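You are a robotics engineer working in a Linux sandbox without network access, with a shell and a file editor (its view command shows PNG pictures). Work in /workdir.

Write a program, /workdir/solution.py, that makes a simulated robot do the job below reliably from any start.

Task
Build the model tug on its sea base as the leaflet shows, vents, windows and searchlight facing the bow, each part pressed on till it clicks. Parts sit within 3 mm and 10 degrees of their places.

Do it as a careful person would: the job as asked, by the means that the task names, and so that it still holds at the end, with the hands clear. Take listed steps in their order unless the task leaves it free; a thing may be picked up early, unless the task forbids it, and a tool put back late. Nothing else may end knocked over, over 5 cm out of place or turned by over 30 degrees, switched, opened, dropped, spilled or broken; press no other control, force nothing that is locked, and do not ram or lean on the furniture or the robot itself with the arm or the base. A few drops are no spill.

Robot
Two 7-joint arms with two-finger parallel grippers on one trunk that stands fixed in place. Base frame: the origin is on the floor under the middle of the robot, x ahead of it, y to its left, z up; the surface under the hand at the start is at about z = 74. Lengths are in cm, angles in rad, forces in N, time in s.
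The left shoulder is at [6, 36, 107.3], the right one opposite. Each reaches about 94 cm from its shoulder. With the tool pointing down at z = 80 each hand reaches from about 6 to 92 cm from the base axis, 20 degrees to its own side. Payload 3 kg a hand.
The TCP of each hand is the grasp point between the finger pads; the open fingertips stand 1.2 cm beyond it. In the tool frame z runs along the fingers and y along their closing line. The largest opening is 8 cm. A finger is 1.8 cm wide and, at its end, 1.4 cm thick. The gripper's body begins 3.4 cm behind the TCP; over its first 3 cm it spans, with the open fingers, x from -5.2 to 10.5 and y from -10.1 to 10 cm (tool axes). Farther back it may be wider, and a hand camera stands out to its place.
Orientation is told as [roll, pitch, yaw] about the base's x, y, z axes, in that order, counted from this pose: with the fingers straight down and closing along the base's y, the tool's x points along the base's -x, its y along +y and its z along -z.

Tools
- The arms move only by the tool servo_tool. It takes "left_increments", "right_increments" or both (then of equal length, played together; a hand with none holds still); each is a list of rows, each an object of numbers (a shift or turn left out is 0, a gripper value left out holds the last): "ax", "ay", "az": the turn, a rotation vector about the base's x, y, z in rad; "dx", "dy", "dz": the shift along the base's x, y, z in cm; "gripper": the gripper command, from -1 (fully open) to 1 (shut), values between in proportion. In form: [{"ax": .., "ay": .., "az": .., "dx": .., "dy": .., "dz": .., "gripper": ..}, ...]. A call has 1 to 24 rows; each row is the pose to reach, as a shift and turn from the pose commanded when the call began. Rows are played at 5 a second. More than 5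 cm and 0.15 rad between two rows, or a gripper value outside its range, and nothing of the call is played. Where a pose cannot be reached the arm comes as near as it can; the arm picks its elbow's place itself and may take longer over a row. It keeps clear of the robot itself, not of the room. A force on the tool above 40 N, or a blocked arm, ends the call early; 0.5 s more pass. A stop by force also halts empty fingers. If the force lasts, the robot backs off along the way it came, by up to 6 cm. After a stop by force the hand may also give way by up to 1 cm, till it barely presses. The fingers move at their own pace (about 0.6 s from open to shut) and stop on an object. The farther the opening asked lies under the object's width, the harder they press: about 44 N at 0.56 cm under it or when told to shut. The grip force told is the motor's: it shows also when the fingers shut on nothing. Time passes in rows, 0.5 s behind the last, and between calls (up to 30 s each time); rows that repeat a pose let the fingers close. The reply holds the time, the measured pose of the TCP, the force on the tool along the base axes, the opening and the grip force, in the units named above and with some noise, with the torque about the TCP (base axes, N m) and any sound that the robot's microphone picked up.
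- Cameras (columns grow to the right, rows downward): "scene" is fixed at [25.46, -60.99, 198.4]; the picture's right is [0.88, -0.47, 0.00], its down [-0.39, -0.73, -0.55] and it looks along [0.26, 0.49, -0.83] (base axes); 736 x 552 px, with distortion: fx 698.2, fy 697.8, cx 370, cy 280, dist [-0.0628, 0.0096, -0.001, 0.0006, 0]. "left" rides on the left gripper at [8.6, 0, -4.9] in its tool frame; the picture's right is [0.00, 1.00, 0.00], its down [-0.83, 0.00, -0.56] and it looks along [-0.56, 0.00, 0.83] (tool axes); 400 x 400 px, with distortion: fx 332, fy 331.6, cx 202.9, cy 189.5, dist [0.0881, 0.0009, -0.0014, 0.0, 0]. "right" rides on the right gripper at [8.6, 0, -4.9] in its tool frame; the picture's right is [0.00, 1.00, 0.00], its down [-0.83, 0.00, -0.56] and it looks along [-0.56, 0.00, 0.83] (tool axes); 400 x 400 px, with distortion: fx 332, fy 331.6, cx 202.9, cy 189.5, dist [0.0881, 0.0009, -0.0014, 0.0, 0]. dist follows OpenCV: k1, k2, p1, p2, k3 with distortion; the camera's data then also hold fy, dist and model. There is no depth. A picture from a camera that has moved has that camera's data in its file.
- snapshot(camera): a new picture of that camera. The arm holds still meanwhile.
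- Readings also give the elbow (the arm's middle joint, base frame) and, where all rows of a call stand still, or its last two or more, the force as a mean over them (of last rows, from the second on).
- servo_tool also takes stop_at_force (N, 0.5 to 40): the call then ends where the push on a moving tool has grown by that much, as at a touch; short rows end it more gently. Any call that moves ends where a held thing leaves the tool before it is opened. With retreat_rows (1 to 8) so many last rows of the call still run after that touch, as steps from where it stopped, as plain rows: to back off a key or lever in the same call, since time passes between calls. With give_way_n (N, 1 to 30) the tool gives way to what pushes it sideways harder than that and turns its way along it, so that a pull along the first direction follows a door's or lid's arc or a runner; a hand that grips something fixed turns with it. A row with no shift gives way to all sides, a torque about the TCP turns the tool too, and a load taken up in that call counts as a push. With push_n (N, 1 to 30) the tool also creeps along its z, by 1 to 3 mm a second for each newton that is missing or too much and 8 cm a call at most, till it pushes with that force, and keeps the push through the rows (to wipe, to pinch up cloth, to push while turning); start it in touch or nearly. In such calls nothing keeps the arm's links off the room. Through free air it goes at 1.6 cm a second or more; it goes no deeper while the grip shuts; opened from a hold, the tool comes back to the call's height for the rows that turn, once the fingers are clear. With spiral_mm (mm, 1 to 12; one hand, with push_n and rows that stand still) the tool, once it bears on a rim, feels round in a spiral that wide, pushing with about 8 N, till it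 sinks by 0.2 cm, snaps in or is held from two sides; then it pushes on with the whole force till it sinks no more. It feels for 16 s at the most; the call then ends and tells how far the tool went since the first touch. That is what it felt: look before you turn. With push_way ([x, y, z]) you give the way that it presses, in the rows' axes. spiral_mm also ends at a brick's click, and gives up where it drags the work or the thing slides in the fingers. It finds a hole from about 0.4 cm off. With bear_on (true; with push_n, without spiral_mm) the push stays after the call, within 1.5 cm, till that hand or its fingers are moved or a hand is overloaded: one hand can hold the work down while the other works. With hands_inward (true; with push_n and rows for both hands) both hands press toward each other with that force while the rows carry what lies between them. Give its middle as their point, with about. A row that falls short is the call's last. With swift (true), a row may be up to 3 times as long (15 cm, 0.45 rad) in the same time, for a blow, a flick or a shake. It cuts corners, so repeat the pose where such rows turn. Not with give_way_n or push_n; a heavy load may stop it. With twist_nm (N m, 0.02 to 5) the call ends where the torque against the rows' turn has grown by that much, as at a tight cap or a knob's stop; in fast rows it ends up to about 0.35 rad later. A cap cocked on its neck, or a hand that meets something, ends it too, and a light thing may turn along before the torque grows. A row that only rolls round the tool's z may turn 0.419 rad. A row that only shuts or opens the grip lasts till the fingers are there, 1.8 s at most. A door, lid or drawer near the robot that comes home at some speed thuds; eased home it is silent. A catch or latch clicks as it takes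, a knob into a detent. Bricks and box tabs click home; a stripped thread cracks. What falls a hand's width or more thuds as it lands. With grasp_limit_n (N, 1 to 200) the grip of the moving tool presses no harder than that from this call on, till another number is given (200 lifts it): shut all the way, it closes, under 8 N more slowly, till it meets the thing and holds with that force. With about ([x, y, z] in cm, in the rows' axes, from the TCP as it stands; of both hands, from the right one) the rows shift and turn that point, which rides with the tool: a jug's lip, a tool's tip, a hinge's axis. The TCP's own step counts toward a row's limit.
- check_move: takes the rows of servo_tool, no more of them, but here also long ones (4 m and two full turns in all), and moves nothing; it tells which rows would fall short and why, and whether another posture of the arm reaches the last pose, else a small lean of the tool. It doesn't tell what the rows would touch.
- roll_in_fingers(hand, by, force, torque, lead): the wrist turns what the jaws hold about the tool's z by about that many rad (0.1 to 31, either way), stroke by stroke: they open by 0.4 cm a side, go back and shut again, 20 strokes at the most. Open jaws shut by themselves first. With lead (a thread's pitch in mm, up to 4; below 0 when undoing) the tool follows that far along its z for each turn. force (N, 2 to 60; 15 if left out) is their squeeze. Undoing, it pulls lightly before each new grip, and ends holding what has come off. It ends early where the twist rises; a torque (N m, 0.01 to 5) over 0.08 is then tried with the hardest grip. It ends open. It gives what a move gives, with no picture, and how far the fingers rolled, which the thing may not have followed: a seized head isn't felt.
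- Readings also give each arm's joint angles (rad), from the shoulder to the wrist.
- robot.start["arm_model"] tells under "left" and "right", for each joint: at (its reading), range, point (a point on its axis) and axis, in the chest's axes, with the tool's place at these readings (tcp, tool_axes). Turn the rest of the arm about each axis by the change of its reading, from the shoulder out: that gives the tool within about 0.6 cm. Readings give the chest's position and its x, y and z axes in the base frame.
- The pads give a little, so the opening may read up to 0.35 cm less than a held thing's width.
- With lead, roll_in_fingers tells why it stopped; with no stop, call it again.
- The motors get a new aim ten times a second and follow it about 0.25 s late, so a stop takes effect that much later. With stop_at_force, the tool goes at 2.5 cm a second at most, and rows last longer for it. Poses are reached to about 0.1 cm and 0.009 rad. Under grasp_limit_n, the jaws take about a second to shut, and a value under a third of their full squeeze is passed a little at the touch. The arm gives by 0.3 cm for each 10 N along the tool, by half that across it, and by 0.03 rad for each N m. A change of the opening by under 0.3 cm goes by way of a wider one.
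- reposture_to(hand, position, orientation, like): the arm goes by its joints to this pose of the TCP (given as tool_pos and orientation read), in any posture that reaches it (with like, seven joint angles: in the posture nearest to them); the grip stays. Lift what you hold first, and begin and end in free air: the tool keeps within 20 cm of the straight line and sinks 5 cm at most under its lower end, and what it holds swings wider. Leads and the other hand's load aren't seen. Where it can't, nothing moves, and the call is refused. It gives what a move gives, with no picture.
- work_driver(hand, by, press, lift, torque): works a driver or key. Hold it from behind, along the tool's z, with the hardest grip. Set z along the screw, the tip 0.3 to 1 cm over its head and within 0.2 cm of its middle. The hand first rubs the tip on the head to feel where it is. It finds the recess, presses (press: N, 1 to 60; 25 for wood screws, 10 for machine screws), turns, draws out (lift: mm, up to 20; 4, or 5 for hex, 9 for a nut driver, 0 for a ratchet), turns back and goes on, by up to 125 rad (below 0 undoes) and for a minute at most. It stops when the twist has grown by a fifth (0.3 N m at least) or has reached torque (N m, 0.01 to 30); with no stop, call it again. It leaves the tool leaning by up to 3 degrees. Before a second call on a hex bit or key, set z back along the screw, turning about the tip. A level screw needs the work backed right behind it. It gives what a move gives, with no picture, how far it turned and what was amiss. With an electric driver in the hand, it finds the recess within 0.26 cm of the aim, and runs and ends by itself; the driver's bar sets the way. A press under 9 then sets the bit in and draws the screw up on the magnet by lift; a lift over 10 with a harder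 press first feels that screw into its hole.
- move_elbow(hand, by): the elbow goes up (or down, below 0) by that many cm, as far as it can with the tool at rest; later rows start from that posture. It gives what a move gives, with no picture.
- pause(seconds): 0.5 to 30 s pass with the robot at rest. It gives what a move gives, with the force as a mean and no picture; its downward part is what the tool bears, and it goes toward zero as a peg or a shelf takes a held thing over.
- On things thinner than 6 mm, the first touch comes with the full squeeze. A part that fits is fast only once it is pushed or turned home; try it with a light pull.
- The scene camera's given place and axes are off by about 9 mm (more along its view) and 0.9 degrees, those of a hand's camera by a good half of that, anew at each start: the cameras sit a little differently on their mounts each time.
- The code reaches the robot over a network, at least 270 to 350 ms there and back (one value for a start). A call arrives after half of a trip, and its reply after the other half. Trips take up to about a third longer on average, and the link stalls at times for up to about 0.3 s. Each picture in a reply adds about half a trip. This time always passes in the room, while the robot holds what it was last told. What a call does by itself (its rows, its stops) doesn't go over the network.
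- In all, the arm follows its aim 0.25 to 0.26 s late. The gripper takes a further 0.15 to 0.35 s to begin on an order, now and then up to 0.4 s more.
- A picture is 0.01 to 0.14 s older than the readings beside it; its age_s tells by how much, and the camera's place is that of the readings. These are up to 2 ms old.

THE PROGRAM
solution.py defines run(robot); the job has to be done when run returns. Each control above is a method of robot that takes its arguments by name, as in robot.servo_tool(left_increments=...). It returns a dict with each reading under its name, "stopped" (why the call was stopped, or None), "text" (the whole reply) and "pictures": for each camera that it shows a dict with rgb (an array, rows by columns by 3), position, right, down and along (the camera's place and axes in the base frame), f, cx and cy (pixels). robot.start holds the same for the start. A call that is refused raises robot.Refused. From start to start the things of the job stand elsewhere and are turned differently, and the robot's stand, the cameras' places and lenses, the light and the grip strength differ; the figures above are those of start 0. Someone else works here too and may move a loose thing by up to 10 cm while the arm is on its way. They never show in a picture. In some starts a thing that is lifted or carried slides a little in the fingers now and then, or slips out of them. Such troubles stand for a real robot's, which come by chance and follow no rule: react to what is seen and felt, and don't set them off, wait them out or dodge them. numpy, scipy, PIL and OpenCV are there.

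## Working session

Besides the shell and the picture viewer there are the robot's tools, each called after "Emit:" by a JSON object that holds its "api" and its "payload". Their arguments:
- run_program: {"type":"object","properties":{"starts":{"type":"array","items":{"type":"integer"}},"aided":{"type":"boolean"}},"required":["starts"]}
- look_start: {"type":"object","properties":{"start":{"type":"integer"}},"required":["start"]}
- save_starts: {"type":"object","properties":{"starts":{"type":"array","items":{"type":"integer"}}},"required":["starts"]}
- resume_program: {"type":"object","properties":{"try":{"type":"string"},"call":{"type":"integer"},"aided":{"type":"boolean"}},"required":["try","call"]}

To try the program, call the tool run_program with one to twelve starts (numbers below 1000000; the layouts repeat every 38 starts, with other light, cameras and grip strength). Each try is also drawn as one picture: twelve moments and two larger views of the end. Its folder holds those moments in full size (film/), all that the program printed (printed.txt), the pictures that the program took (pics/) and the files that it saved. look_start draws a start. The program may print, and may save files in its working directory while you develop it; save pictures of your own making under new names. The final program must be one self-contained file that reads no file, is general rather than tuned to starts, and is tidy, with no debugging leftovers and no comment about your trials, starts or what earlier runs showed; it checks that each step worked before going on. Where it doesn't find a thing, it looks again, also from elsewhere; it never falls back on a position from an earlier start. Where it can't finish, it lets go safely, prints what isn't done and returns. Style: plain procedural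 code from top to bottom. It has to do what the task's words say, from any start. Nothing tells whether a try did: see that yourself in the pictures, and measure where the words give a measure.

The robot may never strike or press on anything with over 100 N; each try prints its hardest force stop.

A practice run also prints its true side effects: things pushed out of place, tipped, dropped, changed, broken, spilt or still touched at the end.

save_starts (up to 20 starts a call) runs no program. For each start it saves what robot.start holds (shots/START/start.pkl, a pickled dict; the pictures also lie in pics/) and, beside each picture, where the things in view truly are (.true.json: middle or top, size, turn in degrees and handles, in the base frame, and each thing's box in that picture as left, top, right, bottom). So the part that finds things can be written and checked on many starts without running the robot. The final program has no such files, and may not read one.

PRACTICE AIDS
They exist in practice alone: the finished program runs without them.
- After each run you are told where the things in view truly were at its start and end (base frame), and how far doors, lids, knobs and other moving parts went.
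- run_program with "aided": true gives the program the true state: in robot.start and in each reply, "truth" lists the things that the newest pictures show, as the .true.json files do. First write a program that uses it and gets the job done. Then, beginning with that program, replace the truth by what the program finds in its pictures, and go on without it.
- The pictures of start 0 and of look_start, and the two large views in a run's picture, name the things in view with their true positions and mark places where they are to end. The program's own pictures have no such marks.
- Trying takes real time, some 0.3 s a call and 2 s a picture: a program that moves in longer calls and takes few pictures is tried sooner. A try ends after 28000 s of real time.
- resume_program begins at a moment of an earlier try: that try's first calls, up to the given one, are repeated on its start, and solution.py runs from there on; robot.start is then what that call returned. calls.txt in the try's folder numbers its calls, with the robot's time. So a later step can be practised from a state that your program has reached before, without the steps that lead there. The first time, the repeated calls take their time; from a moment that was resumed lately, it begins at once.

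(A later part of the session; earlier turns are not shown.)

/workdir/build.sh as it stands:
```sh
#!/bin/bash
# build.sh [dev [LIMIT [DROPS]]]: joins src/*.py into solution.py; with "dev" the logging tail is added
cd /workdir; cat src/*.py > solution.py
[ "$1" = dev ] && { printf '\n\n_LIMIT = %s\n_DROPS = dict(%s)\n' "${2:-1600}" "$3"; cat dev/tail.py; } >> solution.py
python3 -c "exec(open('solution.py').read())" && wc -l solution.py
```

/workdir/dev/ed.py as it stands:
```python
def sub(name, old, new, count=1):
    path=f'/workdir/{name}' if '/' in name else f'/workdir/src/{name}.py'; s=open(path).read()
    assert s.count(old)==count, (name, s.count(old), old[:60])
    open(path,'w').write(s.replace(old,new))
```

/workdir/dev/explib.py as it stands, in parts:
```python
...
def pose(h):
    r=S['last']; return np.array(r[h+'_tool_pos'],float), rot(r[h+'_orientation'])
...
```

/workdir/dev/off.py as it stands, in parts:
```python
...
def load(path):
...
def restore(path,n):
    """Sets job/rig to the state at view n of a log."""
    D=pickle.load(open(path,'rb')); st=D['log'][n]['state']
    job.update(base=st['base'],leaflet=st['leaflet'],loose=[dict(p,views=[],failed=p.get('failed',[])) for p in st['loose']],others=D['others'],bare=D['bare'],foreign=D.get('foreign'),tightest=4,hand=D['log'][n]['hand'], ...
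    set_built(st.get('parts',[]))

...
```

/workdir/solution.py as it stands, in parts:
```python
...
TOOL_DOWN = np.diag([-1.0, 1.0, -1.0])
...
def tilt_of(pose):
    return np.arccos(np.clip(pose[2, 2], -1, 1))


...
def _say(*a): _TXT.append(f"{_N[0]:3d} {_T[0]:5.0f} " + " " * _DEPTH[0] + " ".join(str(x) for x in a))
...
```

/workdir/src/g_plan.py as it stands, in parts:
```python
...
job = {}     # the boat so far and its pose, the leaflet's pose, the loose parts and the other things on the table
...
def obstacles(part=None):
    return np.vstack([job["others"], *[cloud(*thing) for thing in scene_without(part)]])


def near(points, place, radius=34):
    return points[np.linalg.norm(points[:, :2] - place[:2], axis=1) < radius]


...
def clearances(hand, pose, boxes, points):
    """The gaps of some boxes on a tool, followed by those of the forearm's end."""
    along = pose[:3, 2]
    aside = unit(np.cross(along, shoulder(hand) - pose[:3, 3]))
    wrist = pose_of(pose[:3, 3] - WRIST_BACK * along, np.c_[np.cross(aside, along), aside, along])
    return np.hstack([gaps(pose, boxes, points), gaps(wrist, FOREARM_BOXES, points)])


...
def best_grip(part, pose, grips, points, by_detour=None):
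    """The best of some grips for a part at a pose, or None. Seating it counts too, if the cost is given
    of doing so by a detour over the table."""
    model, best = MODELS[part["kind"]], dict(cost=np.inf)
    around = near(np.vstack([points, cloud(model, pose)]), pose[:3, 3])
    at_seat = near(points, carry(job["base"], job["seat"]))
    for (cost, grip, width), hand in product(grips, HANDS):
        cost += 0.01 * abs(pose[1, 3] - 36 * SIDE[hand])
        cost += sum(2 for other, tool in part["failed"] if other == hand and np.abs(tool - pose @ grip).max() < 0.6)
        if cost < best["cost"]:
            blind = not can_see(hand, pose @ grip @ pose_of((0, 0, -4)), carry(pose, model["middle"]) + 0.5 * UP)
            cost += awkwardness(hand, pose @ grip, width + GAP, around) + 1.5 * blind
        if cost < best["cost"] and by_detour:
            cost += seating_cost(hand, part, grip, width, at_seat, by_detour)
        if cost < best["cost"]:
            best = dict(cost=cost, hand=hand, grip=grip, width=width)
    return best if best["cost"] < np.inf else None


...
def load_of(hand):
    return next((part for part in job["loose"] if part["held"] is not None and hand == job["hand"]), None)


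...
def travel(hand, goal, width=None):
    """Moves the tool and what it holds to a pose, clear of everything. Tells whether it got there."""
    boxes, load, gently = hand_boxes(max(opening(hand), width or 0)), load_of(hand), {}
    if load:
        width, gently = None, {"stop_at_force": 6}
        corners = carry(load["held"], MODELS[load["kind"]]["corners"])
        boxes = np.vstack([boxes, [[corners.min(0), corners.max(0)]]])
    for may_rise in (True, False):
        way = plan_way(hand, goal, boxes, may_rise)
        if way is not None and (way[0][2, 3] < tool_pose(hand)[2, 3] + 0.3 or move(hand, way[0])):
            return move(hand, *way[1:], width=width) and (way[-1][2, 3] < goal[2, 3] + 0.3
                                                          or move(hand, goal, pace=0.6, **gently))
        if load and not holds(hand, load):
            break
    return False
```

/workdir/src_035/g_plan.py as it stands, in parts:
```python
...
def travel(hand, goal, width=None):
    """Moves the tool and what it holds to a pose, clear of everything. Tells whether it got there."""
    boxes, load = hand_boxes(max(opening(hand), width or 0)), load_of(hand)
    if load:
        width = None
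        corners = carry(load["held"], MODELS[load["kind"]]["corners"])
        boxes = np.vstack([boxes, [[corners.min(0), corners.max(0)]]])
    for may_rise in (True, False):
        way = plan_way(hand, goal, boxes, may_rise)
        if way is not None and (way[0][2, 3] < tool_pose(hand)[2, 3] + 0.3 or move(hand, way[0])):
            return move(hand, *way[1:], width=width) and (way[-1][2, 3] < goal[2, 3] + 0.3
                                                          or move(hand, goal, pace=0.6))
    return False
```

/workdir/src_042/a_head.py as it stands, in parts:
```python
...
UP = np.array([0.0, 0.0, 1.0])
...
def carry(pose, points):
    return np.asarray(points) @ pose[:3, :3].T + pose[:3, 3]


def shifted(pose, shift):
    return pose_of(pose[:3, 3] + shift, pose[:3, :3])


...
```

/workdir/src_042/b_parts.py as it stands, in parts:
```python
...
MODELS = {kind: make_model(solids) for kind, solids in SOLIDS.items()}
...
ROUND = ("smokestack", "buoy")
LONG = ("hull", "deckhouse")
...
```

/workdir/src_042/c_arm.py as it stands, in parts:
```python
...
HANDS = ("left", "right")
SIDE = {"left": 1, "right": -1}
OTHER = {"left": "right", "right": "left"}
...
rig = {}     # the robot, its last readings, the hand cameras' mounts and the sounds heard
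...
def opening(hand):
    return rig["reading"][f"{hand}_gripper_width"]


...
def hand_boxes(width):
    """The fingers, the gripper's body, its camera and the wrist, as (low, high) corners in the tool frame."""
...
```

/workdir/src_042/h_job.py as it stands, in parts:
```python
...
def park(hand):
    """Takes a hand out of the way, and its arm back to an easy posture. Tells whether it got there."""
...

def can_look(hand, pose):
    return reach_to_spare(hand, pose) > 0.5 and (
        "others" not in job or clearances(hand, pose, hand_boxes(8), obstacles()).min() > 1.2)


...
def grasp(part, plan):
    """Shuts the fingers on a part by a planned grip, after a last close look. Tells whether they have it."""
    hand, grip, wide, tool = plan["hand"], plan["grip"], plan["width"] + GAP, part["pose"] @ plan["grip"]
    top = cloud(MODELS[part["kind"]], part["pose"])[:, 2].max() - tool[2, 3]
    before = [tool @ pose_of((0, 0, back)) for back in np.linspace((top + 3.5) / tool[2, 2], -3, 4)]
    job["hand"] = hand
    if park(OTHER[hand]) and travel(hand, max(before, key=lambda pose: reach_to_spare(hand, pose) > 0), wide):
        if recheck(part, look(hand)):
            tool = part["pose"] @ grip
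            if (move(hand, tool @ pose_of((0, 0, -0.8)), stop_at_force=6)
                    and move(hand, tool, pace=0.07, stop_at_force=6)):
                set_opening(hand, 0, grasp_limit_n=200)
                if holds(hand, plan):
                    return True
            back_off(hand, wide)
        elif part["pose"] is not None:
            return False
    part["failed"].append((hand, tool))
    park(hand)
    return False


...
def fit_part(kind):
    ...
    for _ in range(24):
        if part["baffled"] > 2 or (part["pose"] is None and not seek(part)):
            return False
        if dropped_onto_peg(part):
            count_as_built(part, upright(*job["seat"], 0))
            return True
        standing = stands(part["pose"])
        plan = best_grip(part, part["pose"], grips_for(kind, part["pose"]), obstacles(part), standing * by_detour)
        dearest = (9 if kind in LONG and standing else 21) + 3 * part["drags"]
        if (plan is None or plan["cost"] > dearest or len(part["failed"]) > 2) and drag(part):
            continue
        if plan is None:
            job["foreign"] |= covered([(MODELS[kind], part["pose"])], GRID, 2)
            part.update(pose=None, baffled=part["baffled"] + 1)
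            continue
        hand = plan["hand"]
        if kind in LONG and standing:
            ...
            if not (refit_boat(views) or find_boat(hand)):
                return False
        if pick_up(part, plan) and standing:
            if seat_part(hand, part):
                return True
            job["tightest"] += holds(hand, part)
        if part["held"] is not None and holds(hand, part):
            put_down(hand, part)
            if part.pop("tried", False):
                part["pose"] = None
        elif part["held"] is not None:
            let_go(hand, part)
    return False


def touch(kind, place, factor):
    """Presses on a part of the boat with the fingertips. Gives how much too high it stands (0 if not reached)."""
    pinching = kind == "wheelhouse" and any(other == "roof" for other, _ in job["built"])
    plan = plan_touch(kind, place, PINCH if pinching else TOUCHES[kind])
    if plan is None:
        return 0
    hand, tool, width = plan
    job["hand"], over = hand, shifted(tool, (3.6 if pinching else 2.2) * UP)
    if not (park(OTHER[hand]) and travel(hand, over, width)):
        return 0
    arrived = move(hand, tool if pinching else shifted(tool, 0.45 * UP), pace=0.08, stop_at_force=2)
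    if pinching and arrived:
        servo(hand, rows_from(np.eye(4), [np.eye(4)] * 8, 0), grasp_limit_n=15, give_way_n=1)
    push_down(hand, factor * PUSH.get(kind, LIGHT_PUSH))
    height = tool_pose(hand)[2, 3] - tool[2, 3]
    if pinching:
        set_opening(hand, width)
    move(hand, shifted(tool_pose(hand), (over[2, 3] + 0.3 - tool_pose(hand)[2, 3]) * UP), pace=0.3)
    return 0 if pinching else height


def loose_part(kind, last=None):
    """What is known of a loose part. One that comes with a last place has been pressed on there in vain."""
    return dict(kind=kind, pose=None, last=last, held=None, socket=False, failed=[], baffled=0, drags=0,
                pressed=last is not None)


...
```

```bash
cd /workdir && python3 - <<'E'
import glob,re
for f in sorted(glob.glob('runs/039_*/trace.txt')+glob.glob('runs/04[02]_*/trace.txt')):
    L=open(f).read().split('\n'); n=0
    for i,l in enumerate(L):
        if 'move -> short' in l and not ('> servo' in L[i-1] and ('left the tool' in L[i-1] or 'stop_at_force' in L[i-1])):
            n+=1
            if n<=3: print(f[5:16], re.sub(r' +',' ',l[10:].replace('move -> short',''))[:170], '|', re.sub(r' +',' ',L[i-1])[-90:] if '> servo' in L[i-1] else '')
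    if n>3: print('   ...',n)
E
grep -c "repos" runs/042_start6*/calls.txt; grep -h "repos" runs/042_start6/calls.txt | head -3; grep -B1 -h "repos" runs/042_start6/calls.txt | cut -c1-60 | head -12
```

```text
039_start23  left [74.6 21.24 81.11] y-180 l[-55. 0.] at [74.77 21.11 82.29] y-180 l[-55. -0.] q [-2.27 -1.72 1.65 1.55 2.52 2.06 -3.64] | 
039_start23  left [74.04 21.58 79.51] y-180 l[-45. 0.] at [74.37 21.4 81.1 ] y-178 l[-44. -0.] q [-2.21 -1.72 1.62 1.57 2.37 1.96 -3.64] | 
039_start23  left [74.67 21.24 81.11] y-180 l[-55. 0.] at [74.88 21.23 82.25] y-180 l[-55. 0.] q [-2.28 -1.72 1.65 1.54 2.51 2.06 -3.64] | 
039_start47  right [ 63.01 4.11 105. ] y90 l[-1. -0.] at [63.02 4.11 90.35] y90 l[-1. -0.] q [ 2.86 -1.44 -1.61 1.5 -1.44 1.55 -0.36] | 
040_start11  right [63.37 -2.08 83.63] y90 l[-0. 0.] at [63.02 -1.33 85.5 ] y90 l[1. 1.] q [ 0.19 0.68 0.4 1.72 -0.32 0.81 -0.84] | 241 634 > servo r {} [63.42, -1.48, 85.86] F [-2.1, 5.7, 24.1] w 4.66 ['heard: pop']
040_start13  left [50.23 2.78 83.7 ] y-164 l[ 0. -0.] at [50.45 1.92 84.76] y-164 l[-2. -2.] q [-0.39 0.74 1.04 2.15 -0.95 0.78 -1.59] | 219 554 > servo l {} [50.45, 2.41, 85.52] F [3.6, -5.0, 19.5] w 4.69 ['heard: pop']
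040_start3/  right [ 68.18 -13.97 83.89] y93 l[ 0. -8.] at [ 68.36 -13.16 86.1 ] y93 l[ 1. -8.] q [ 0.17 0.58 0.19 1.87 -0.26 0.58 -1.08] | 173 432 > servo r {} [68.53, -14.3, 87.25] F [3.1, -7.7, 11.3] w 4.54 ['heard: pop, pop']
042_start9/  left [ 45.17 -21.54 112.12] y-150 l[ 19. -33.] at [ 45.08 -18.83 112.13] y-146 l[ 18. -32.] q [ 0.47 0.53 0.87 1.46 -1.01 1.57 -1.12] | 
042_start9/  right [64.02 11.16 87.78] y179 l[ -0. -32.] at [62.68 8.85 87.57] y179 l[ -1. -32.] q [ 2.86 -1.66 -1.56 1.75 -2.21 1.55 -1.66] | 
042_start9/  right [64.02 11.16 89.57] y179 l[ -0. -32.] at [62.81 8.75 89.72] y178 l[ -1. -32.] q [ 2.85 -1.58 -1.57 1.75 -2.14 1.52 -1.64] | 
   ... 15
runs/042_start6/calls.txt:6
runs/042_start61/calls.txt:5
runs/042_start62/calls.txt:4
60 155.7 s reposture_to
70 187.8 s reposture_to
103 271.1 s reposture_to
59 152.6 s servo_tool
60 155.7 s reposture_to
--
69 181.2 s servo_tool
70 187.8 s reposture_to
--
102 269.1 s servo_tool
103 271.1 s reposture_to
--
177 467.1 s servo_tool
178 469.2 s reposture_to
--
```

```bash
cd /workdir && python3 - <<'E'
exec(open('/workdir/dev/ed.py').read())
sub('h_job','''def can_look(hand, pose):''','''def get_ready(hand):
    """Gives an empty hand the work: parks the other one, and this one too if its shoulder is wound up near a stop."""
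    job["hand"] = hand
    return park(OTHER[hand]) and (np.abs(rig["reading"][f"{hand}_joint angles"][:3]).max() < 1.6 or park(hand))


def can_look(hand, pose):''')
sub('h_job','''    job["hand"] = hand
    if park(OTHER[hand]) and travel(hand, max(before''','''    if get_ready(hand) and travel(hand, max(before''')
sub('h_job','''    job["hand"] = hand
    if not (park(OTHER[hand]) and travel(hand, shifted(tool, 3 * UP), 0)):''','''    if not (get_ready(hand) and travel(hand, shifted(tool, 3 * UP), 0)):''')
sub('h_job','''    job["hand"], over = hand, shifted(tool, (3.6 if pinching else 2.2) * UP)
    if not (park(OTHER[hand]) and travel(hand, over, width)):''','''    over = shifted(tool, (3.6 if pinching else 2.2) * UP)
    if not (get_ready(hand) and travel(hand, over, width)):''')
sub('h_job','''            if part.pop("tried", False):
                part["pose"] = None
''','''            if part.pop("tried", False):
                part.update(pose=None, in_vain=[*part["in_vain"], (hand, plan["grip"])])
''')
sub('h_job','''socket=False, failed=[], baffled=0, drags=0,
''','''socket=False, failed=[], in_vain=[], baffled=0, drags=0,
''')
sub('h_job','''        dearest = (9 if kind in LONG and standing else 21) + 3 * part["drags"]''','''        dearest = (9 if kind in LONG and standing else 40 if kind in ROUND else 21) + 3 * part["drags"]''')
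sub('g_plan','''    at_seat = near(points, carry(job["base"], job["seat"]))
    for (cost, grip, width), hand in product(grips, HANDS):
        cost += 0.01 * abs(pose[1, 3] - 36 * SIDE[hand])
        cost += sum(2 for other, tool in part["failed"] if other''','''    at_seat = near(points, carry(job["base"], job["seat"]))
    failures = part["failed"] + [(hand, pose @ grip) for hand, grip in part["in_vain"]]
    for (cost, grip, width), hand in product(grips, HANDS):
        cost += 0.01 * abs(pose[1, 3] - 36 * SIDE[hand])
        cost += sum(2 for other, tool in failures if other''')
sub('g_plan','''    boxes, load, gently = hand_boxes(max(opening(hand), width or 0)), load_of(hand), {}
    if load:
        width, gently = None, {"stop_at_force": 6}
        corners = carry(load["held"], MODELS[load["kind"]]["corners"])
''','''    boxes, load = hand_boxes(max(opening(hand), width or 0)), load_of(hand)
    gently = {"stop_at_force": 6} if load or clearances(hand, goal, boxes, obstacles()).min() < 2 else {}
    if load:
        width, corners = None, carry(load["held"], MODELS[load["kind"]]["corners"])
''')
E
awk 'length>120' src/*.py; sed -i "s/failed=p.get('failed',\[\]))/failed=p.get('failed',[]),in_vain=[])/" dev/off.py; grep -n "in_vain" dev/off.py | cut -c1-60; cat src/d_see.py src/e_fit.py
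```

```text
30:    job.update(base=st['base'],leaflet=st['leaflet'],loos


# ---------------------------------------------------------------- the hand cameras

def camera_frame(picture):
    u, _, vt = np.linalg.svd(np.array([picture["right"], picture["down"], picture["along"]], float).T)
    return pose_of(picture["position"], u @ vt)


def view_of(hand, picture):
    frame = camera_frame(picture)
    lens = np.array([[picture["f"], 0, picture["cx"]], [0, picture["fy"], picture["cy"]], [0, 0, 1]], float)
    return dict(hand=hand, rgb=np.asarray(picture["rgb"])[..., :3], frame=frame, lens=lens, width=opening(hand),
                dist=np.array(picture["dist"], float), tool=frame @ inverse(rig["mount"][hand]))


def take_view(hand):
    return view_of(hand, note(rig["robot"].snapshot(camera=hand))["pictures"][hand])


def camera_of(view):
    return view["frame"] @ rig["trim"][view["hand"]]


def project(view, points):
    """The pixels of points in the room; what lies far off the camera's axis lands outside the picture."""
    local = carry(inverse(camera_of(view)), points)
    x, y = (np.clip(local[..., i] / np.maximum(local[..., 2], 0.01), -1, 1) for i in (0, 1))
    k1, k2, p1, p2, k3 = view["dist"]
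    r = x * x + y * y
    gain = 1 + r * (k1 + r * (k2 + r * k3))
    bent = np.stack([x * gain + 2 * p1 * x * y + p2 * (r + 2 * x * x),
                     y * gain + 2 * p2 * x * y + p1 * (r + 2 * y * y)], -1)
    return bent * view["lens"].diagonal()[:2] + view["lens"][:2, 2]


def rays_through(view, pixels):
    flat = cv2.undistortPoints(np.reshape(pixels, (-1, 1, 2)).astype(float), view["lens"], view["dist"])[:, 0]
    return unit(np.c_[flat, np.ones(len(flat))] @ camera_of(view)[:3, :3].T)


def on_plane(view, pixels, z):
    origin, rays = camera_of(view)[:3, 3], rays_through(view, pixels)
    return origin + rays * ((z - origin[2]) / np.minimum(rays[:, 2], -0.01))[:, None]


def inside(view, pixels, border=0):
    return ((pixels >= border) & (pixels <= np.array(view["rgb"].shape[1::-1]) - 1 - border)).all(-1)


def aimed_at(hand, target, distance, yaw, pitch=0.0):
    """The tool pose that puts a point in the middle of the hand's picture; pitch makes the view steeper."""
    pose = tool_at((0, 0, 0), yaw, turn(UP * yaw) @ (0, pitch, 0))
    return shifted(pose, target - carry(pose @ rig["mount"][hand], (0, 0, distance)))


# ---------------------------------------------------------------- fitting shapes to pictures
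# A scene is a list of (model, pose) that stand on the table.

def fingers_in(view):
    """The camera's own fingers as a scene, a little larger than they are."""
    solids = [(block(*(box + [[-0.1], [0.1]]).T.ravel()), UNKNOWN) for box in hand_boxes(view["width"])[:6]]
    if "fingers" not in view:
        view["fingers"] = [(make_model(solids), view["tool"])]
    return view["fingers"]


def render(scene, origin, rays):
    """The depth and the colour that each ray meets."""
    nearest, colours = np.full(len(rays), np.inf), np.ones((len(rays), 3))
    for model, pose in scene:
        depth, face = cast(model, pose, origin, rays)
        hit = depth < nearest
        nearest[hit] = depth[hit]
        colours[hit] = lit(model["colours"][face[hit]], model["planes"][face[hit], :3] @ pose[2, :3])
    return nearest, colours


def lit(colours, upward):
    """Colours as they show on faces that look up by so much: the light comes from above and leaves a sheen."""
    return colours * (0.5 + 0.45 * upward.clip(-0.6, 1))[..., None] + 0.3 * upward.clip(0, 1)[..., None] ** 3


def visible_edges(model, pose, view, others, spacing=4):
    """Points on the model's edges that show in a view: in its frame, their pixels, normals and colour steps."""
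    origin = camera_of(view)[:3, 3]
    eye, edges, planes = carry(inverse(pose), origin), model["edges"], model["planes"]
    facing = (planes[:, :3] @ eye + planes[:, 3] > 0)[edges[:, 2:]]
    sharp = (planes[edges[:, 2], :3] * planes[edges[:, 3], :3]).sum(1) < 0.8
    edges = edges[facing.any(1) & (sharp | ~facing.all(1))]
    a, b = model["corners"][edges[:, 0]], model["corners"][edges[:, 1]]
    lengths = view["lens"][0, 0] * np.linalg.norm(unit(b - eye) - unit(a - eye), axis=1) + 1e-9
    ends = np.cumsum(lengths)
    spacing = np.clip(ends[-1] / 150, 1.5, spacing)
    places = np.arange(spacing / 2, ends[-1], spacing)
    k = np.searchsorted(ends, places)
    local = b[k] + (a[k] - b[k]) * ((ends[k] - places) / lengths[k])[:, None]
    pixels = project(view, carry(pose, local))
    along = unit(project(view, carry(pose, local + 0.01 * unit(b[k] - a[k]))) - pixels)
    shown = inside(view, pixels, 4)
    local, pixels, normals = local[shown], pixels[shown], along[shown, ::-1] * (-1, 1)
    if len(local) == 0:
        return local, pixels, normals, local
    ways = carry(pose, local) - origin
    rays = np.vstack([unit(ways), rays_through(view, pixels + normals), rays_through(view, pixels - normals)])
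    depth, colours = render([(model, pose), *others, *fingers_in(view)], origin, rays)
    steps = np.subtract(*colours.reshape(3, -1, 3)[1:])
    shown = (depth[:len(ways)] > np.linalg.norm(ways, axis=1) - 0.05) & (np.linalg.norm(steps, axis=1) > 0.25)
    return local[shown], pixels[shown], normals[shown], unit(steps[shown])


def find_edges(view, pixels, normals, steps, reach):
    """How far along its normal each pixel's colour step truly lies, and how clear it is (0 to 1)."""
    offsets = np.arange(-reach - 1, reach + 1.01, 0.5)
    image, profile = view["rgb"].astype(np.float32), 0
    for aside in (-1, 0, 1):
        spots = (pixels + aside * normals[:, ::-1] * (1, -1))[:, None] + offsets[:, None] * normals[:, None]
        profile = profile + cv2.remap(image, spots.astype(np.float32), None, cv2.INTER_CUBIC,
                                      borderMode=cv2.BORDER_REPLICATE) / 3
    slope = ((profile[:, 2:] - profile[:, :-2]) * steps[:, None]).sum(2)
    if view.get("either_way"):
        slope = np.abs(slope)
    before, here, after, offsets = slope[:, :-2], slope[:, 1:-1], slope[:, 2:], offsets[2:-2]
    scores = np.where((here >= after) & (here > before), here * np.exp(-0.8 * (offsets / reach) ** 2), 0)
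    best = np.arange(len(scores)), scores.argmax(1)
    bend = np.minimum(before - 2 * here + after, -1e-6)[best]
    clear = np.clip(scores[best] / 12, 0, 1) * (scores[best] > 3)
    return offsets[best[1]] + np.clip(0.25 * (before - after)[best] / bend, -0.5, 0.5), clear


def nudge(values):
    return pose_of(values[:3], turn(values[3:]))


# How far a pose may be off, along and about three axes.
ON_TABLE = (3, 3, 1e-4, 1e-5, 1e-5, 0.5)
ANYHOW = (1, 1, 0.4, 0.15, 0.15, 0.3)
# How far (pixels) edges are sought in each round of a fit, for things that look large and small.
WIDE, NARROW = (20, 12, 8, 4, 2), (8, 4, 2)


def fit_pose(model, pose, views, others=(), reaches=(6, 3, 2), doubt=ON_TABLE, axes=np.eye(3), trimmed=()):
    """Moves a pose till the model's edges lie on those in the views, and with it the trimmed hands' cameras.
    doubt tells how far it may be off along and about the axes. Gives the pose and the share of edges that fit."""
    pivot = pose_of(carry(pose, model["middle"]), axes)
    scale = np.r_[doubt, [1, 1, 1, 0.015, 0.015, 0.015] * len(trimmed)]
    trims, values = dict(rig["trim"]), np.zeros(len(scale))

    def apply(values):
        changes = (values * scale).reshape(-1, 6)
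        rig["trim"].update({hand: trims[hand] @ nudge(change) for hand, change in zip(trimmed, changes[1:])})
        return pivot @ nudge(changes[0]) @ inverse(pivot) @ pose

    def misses(values, found):
        moved = apply(values)
        return np.concatenate([((project(view, carry(moved, local)) - goal) * normals).sum(1)
                               for view, local, goal, normals, _ in found])

    for reach in reaches:
        found = []
        for view in views:
            local, pixels, normals, steps = visible_edges(model, apply(values), view, others)
            if len(local):
                offsets, clear = find_edges(view, pixels, normals, steps, reach)
                found.append((view, local, pixels + offsets[:, None] * normals, normals, clear))
        if not found:
            return pose, 0.0
        clear, miss = np.concatenate([entry[4] for entry in found]), misses(values, found)
        slopes = np.array([(misses(values + step, found) - miss) / 1e-3 for step in 1e-3 * np.eye(len(scale))]).T
        step, left = np.zeros(len(scale)), miss
        for softness in (reach / 2, reach / 3, reach / 4, reach / 4):
            weighted = slopes.T * (0.2 * clear / (1 + (left / softness) ** 2))
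            step = -np.linalg.solve(weighted @ slopes + np.eye(len(scale)), weighted @ miss + values)
            left = miss + slopes @ step
        values = values + step
    return apply(values), float(np.mean((np.abs(left) < 1.3) & (clear > 0)))
```

```bash
cd /workdir && sed -n 1,25p src/f_room.py; sed -n 75,280p src/f_room.py
```

```text
# ---------------------------------------------------------------- what stands on the table

TONES = np.float32([[1 / 3, 1, 0], [1 / 3, -1, 1], [1 / 3, 0, -1]])


def read_table(view):
    """Adds a view's tones (brightness and two hues, all as logs against the table's) and its bare table."""
    logs = np.log(cv2.GaussianBlur(view["rgb"].astype(np.float32), (0, 0), 0.8) + 6)
    tones = logs @ TONES
    soft = cv2.GaussianBlur(logs, (0, 0), 1.0)
    smooth = np.hypot(cv2.Sobel(soft, -1, 1, 0), cv2.Sobel(soft, -1, 0, 1)).max(2) / 8 < 0.028
    rows, columns = smooth.shape
    pixels = np.mgrid[0:rows:4, 0:columns:4][::-1].reshape(2, -1).T
    own = render(fingers_in(view), camera_of(view)[:3, 3], rays_through(view, pixels))[0] < np.inf
    view["hidden"] = cv2.resize(cv2.dilate(own.reshape(rows // 4, -1).astype(np.uint8), np.ones((5, 5))),
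                                (columns, rows)) > 0
    grey = smooth & ~view["hidden"] & (np.abs(tones[..., 1:] + 0.08).max(2) < 0.2)
    spots = on_plane(view, pixels, TABLE_Z)
    usual = grey[::4, ::4].ravel() & (np.abs(spots[:, :2] - (62, 0)) < (26, 34)).all(1)
    if usual.sum() > 150:
        rig["table"][view["hand"]] = np.median(tones[::4, ::4].reshape(-1, 3)[usual], axis=0)
    view["tones"] = tones = tones - rig["table"].get(view["hand"], np.median(tones[grey], axis=0))
    like = grey & (np.abs(tones[..., 1:]).max(2) < 0.09) & (np.abs(tones[..., 0] - 0.1) < 0.9)
def covered(scene, places, margin):
    """Which places on the table lie under the things of a scene."""
    under = np.zeros(places.shape[:-1], bool)
    for model, pose in scene:
        sides = ConvexHull(carry(pose, model["corners"])[:, :2]).equations
        near = np.linalg.norm(places - carry(pose, model["middle"])[:2], axis=-1) < model["radius"] + margin
        under[near] |= (places[near] @ sides[:, :2].T + sides[:, 2]).max(1) < margin
    return under


def skin_of(model, count):
    """Points spread over a model's outside, and the faces that they lie on."""
    chance, points, faces = np.random.default_rng(0), [], []
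    for way in unit(block(-1, 1, -1, 1, -0.8, 0.8)):
        origin = model["middle"] + 5 * model["radius"] * way
        rays = unit(chance.uniform(model["low"], model["high"], (count, 3)) - origin)
        depth, face = cast(model, np.eye(4), origin, rays)
        points.extend(origin + rays[face >= 0] * depth[face >= 0, None])
        faces.extend(face[face >= 0])
    chosen = chance.permutation(len(points))[:count]
    return np.array(points)[chosen], np.array(faces)[chosen]


def alike(tones, colours):
    """How well tones in a picture match expected colours, from 0 to 1."""
    expected = np.log(colours + 0.02) @ TONES
    spread = np.maximum((0.42, 0.17, 0.2), np.abs(expected) * (0, 0.4, 0.3))
    return np.exp(-0.5 * (((tones - expected) / spread) ** 2).sum(-1))


def likeness(model, pose, views, others):
    """How well the views show a thing in its colours at a pose, with bare table round it; from 0 to 1."""
    inner, outer = [0.0], [0.5]
    for view in views:
        outline = project(view, carry(pose, model["corners"]))
        low, high = outline.min(0) - 8, outline.max(0) + 8
        pixels = np.mgrid[low[0]:high[0]:44j, low[1]:high[1]:44j].reshape(2, -1).T.round().astype(int)
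        pixels = pixels[inside(view, pixels)]
        pixels = pixels[~view["hidden"][pixels[:, 1], pixels[:, 0]]]
        if len(pixels):
            origin, rays = camera_of(view)[:3, 3], rays_through(view, pixels)
            (depth, colours), behind = render([(model, pose)], origin, rays), render(others, origin, rays)[0]
            tones = view["tones"][pixels[:, 1], pixels[:, 0]]
            match = alike(tones, colours)
            inner.extend(match[depth < behind])
            outer.extend(np.abs(tones[np.isinf(depth) & np.isinf(behind), 1:]).max(1) < 0.1)
    return np.mean(inner) * (0.5 + 0.5 * np.mean(outer))


def views_of(model, pose, views, boat):
    """The views that show a thing past the boat, the nearest first."""
    middle = carry(pose, model["middle"])
    showing = [view for view in views
               if sample(view, "bare", middle)[1] and in_sight(*boat, camera_of(view)[:3, 3], middle + 0.5 * UP)[0]]
    return sorted(showing, key=lambda view: np.linalg.norm(camera_of(view)[:3, 3] - middle))


def colour_scores(model, stance, yaws, places, views, boat):
    """How well the views show the model's colours, for each yaw and each place. Pixels may come with weights."""
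    points, faces = skin_of(model, 110)
    normals = model["planes"][faces, :3] @ stance[:3, :3].T
    points, colours = carry(stance, points), lit(model["colours"][faces], normals[:, 2])
    scores, counts = np.zeros((2, len(yaws), len(places)))
    for view in views:
        eye = camera_of(view)[:3, 3]
        shown = np.flatnonzero(sample(view, "bare", places)[1] & in_sight(*boat, eye, places + UP))
        for i, yaw in enumerate(yaws if len(shown) else ()):
            facing = unit(eye - places[shown]) @ turn(UP * yaw) @ normals.T > 0.25
            kept = facing.any(0)
            tones, seen = sample(view, "tones", places[shown, None] + points[kept] @ turn(UP * yaw).T)
            seen &= facing[:, kept]
            scores[i, shown] += (alike(tones[..., :3], colours[kept]) * tones[..., 3:].prod(-1) * seen).sum(1)
            counts[i, shown] += seen.sum(1)
    return scores / (counts + 25)


def rough_poses(model, stance, places, weights, views, boat, count, apart):
    """Up to so many (score, pose) in a stance, at the places where the model's colours show best. Two of them differ
    by a distance or a turn, as apart gives them."""
    corners, found = carry(stance, model["corners"]), []
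    yaws = np.arange(0, 2 * np.pi, min(1.6 / np.ptp(corners[corners[:, 2] < 4, :2], axis=0).max(), 0.8))
    kept = np.argsort(-colour_scores(model, stance, yaws[::4], places, views, boat).max(0) * weights)[:120]
    places = places[kept]
    scores = colour_scores(model, stance, yaws, places, views, boat) * weights[kept]
    while len(found) < count and scores.max(initial=0) > 0.08:
        i, k = np.unravel_index(scores.argmax(), scores.shape)
        found.append((scores[i, k], upright(*places[k], yaws[i]) @ stance))
        scores[np.outer(np.abs(wrap(yaws - yaws[i])) < apart[1],
                        np.linalg.norm(places - places[k], axis=1) < apart[0])] = 0
    return found


def swung(model, pose, yaw, shift=(0, 0)):
    """A thing's pose once it is turned about its middle and shifted along the table."""
    middle = carry(pose, model["middle"])
    return upright(*middle + (*shift, 0), yaw) @ shifted(pose, -middle)


# A poor fit is tried again from these turns and shifts.
JOLTS = [(0.4, (0.4, 0.4)), (0.4, (-0.4, -0.4)), (-0.4, (0.4, -0.4)), (-0.4, (-0.4, 0.4))]


def best_fits(kind, poses, views, others, anyhow=False):
    """Fits a part from some rough poses: (certainty, pose), the best first."""
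    found = sorted((settle(kind, pose, views, others, anyhow) for pose in poses), key=first)
    for certainty, pose in found[-2:]:
        if 0.08 < certainty < 0.35:
            found += [settle(kind, swung(MODELS[kind], pose, *jolt), views, others, anyhow) for jolt in JOLTS]
    return sorted(found, key=first, reverse=True)


def search_standing(kind, views, others):
    """Where the views show a part that stands by itself on the table. The first of the other things is the boat."""
    model = MODELS[kind]
    taken = carve(views, at_height(GRID, TABLE_Z + 0.6))[0] & ~covered(others, GRID, 0.8)
    size = np.ptp(model["corners"][model["corners"][:, 2] < 4], axis=0)
    radius = int((np.hypot(*size[:2]) / 2 + 1.8) / CELL)
    ring = cv2.circle(np.zeros((2 * radius + 1, 2 * radius + 1)), (radius, radius), radius, 1)
    alone = 1 - cv2.filter2D(taken.astype(float), -1, ring / ring.sum())
    depth = cv2.distanceTransform(taken.astype(np.uint8), cv2.DIST_L2, 3) * CELL
    likely = (depth > 0.3 * min(*size[:2], model["high"][2])) & (alone > 0.55)
    if size[:2].min() > 3:
        likely[::2], likely[:, ::2] = False, False
    found = rough_poses(model, np.eye(4), at_height(GRID[likely], TABLE_Z), alone[likely], views, others[0], 4, (2, 4))
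    return best_fits(kind, [pose for _, pose in found], views, others)


def weighted(view, scene):
    """A view in which each pixel's tones come with a weight: the less like the known scene, the more it counts."""
    rows, columns = view["bare"].shape
    pixels = np.mgrid[0:rows:2, 0:columns:2][::-1].reshape(2, -1).T
    colours = render(scene, camera_of(view)[:3, 3], rays_through(view, pixels + 0.5))[1]
    known = alike(cv2.resize(view["tones"], None, fx=0.5, fy=0.5), colours.reshape(rows // 2, -1, 3))
    return dict(view, tones=np.dstack([view["tones"], cv2.resize(1 - 0.75 * known, (columns, rows))]))


def search_fallen(kind, views, others, region, foreign, hints):
    """Where in a region of the grid the views show a part, however it lies on the table or the boat. Among foreign
    things it is sought only standing. The hinted poses are tried too."""
    model, boat, found = MODELS[kind], others[0], []
    places, foreign, eye = at_height(GRID[region], TABLE_Z), foreign[region], boat[1][:3, 3] + 1e4 * UP
    places[:, 2] = np.maximum(TABLE_Z, eye[2] - cast(*boat, eye, unit(places - eye))[0])
    shades = np.vstack([lit(np.unique(model["colours"], axis=0), np.array(upward)) for upward in (0, 0.6, 1)])
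    marked, presence, count = [weighted(view, others) for view in views], 0, 0
    for view in marked:
        tones, shown = sample(view, "tones", places + 0.6 * UP)
        eye = camera_of(view)[:3, 3]
        shown &= in_sight(*boat, eye, places + 0.6 * UP) & (np.linalg.norm(places - eye, axis=1) < 55)
        presence, count = presence + shown * tones[:, 3] * alike(tones[:, None, :3], shades).max(1), count + shown
    presence *= (count > 1) * (1 - 0.3 * foreign) / (count + 0.5)
    likely = np.argsort(-presence)[:int(400 * model["radius"])][::1 + int(model["radius"] / 3)]
    for stance in stances_of(kind):
        kept = likely[(presence[likely] > 0.1) & ~(foreign[likely] & (tilt_of(stance) > 0))]
        found += rough_poses(model, stance, places[kept], np.ones(len(kept)), marked, boat, 8, (1.0, 0.7))
    for k, (score, pose) in enumerate(sorted(found, key=first, reverse=True)[:30]):
        pose, share = fit_pose(model, pose, views_of(model, pose, views, boat)[:3], others, (10, 5, 2))
        found[k] = (score * share, pose)
    return best_fits(kind, [pose for _, pose in sorted(found[:30], key=first)[-4:]] + hints, views, others, True)


def find_leaflet(views, others):
    """The pose of the leaflet's stand: a wide block at the back, with bare table before and beside it."""
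    taken, seen = carve(views, at_height(GRID, TABLE_Z + 0.6))
    ahead, aside = np.mgrid[-40:41, -84:85] * CELL
    block_part = (ahead > -0.8) & (np.abs(aside) < 22.8)
    border = (ahead > -3) & ~block_part
    evidence = np.where((seen > 0) & ~covered(others, GRID, 0.8), 2.0 * taken - 1, 0)
    scores = cv2.filter2D(evidence, -1, block_part / block_part.sum() - border / border.sum(),
                          borderType=cv2.BORDER_CONSTANT)
    if scores.max() < 1:
        return None
    x, y = GRID.reshape(-1, 2)[scores.argmax()]
    views = [view for view in views if sample(view, "bare", np.array([x, y, TABLE_Z + 4]))[1]]
    # Things that stand close before it look like a part of its block, so its front may lie farther back.
    fits = [fit_pose(MODELS["leaflet"], upright(x + back, y, TABLE_Z, 0), views, others, (6, 3, 2))
            for back in np.arange(-0.5, 10, 0.8)]
    return max(fits, key=second)[0]


def other_things(views, known):
    """Points that fill whatever else may stand on the table."""
    taken = carve(views, at_height(GRID, TABLE_Z + 0.6))[0] & (GRID[..., 0] > TABLE_FRONT)
    taken = cv2.morphologyEx(taken.astype(np.uint8), cv2.MORPH_OPEN, np.ones((3, 3))) > 0
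    places = GRID[::3, ::3][taken[::3, ::3] & ~covered(known, GRID[::3, ::3], 2.5)]
    columns = np.stack([at_height(places, TABLE_Z + z) for z in np.arange(2.5, 21, 1.2)])
    filled, seen = carve(views, columns)
    return columns[np.logical_and.accumulate(filled | (seen == 0))]


def settle(kind, pose, views, others, anyhow=False):
    """Fits a loose part to the views, trying it turned as well, and if asked also tilted: (certainty, pose)."""
    model, fits = MODELS[kind], []
    views = views_of(model, pose, views, others[0])[:5]
    large = kind in LONG or any(np.linalg.norm((camera_of(view) - pose)[:3, 3]) < 28 for view in views)
    for quarter in LOOKALIKES.get(kind, (0,)) if tilt_of(pose) < 0.45 else (0, 2):
        fitted, share = fit_pose(model, swung(model, pose, quarter * np.pi / 2), views, others,
                                 WIDE if large else NARROW)
        fits.append((share * likeness(model, fitted, views, others), fitted))
    if anyhow:
        fitted, share = fit_pose(model, max(fits, key=first)[1], views, others, (8, 5, 3, 2), ANYHOW)
        fitted = shifted(fitted, UP * max(0, TABLE_Z - carry(fitted, model["corners"])[:, 2].min()))
        fits.append((0.82 * share * likeness(model, fitted, views, others), fitted))
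    return max(fits, key=first)
```

```bash
cd /workdir && cat > dev/askew.py <<'E'

_lying_grips, _ASKEW = lying_grips, set()
def lying_grips(kind, pose):
    grips = _lying_grips(kind, pose)
    if kind in ROUND and kind not in _ASKEW and _sys._getframe(2).f_code.co_name == "fit_part":
        some = [(c - 10, g, w) for c, g, w in grips if 0.4 < abs(g[2, 1]) < 0.8 and tilt_of((pose @ g)[:3, :3] @ TOOL_DOWN) > 0.6]
        if some:
            _ASKEW.add(kind); _say("DEV ASKEW"); return some
    return grips
E
./build.sh dev 2300 'p=0.15, skip=1, seed=5, smokestack=0.5, buoy=0.5' && cat dev/askew.py >> solution.py
```

```text
1995 solution.py
```

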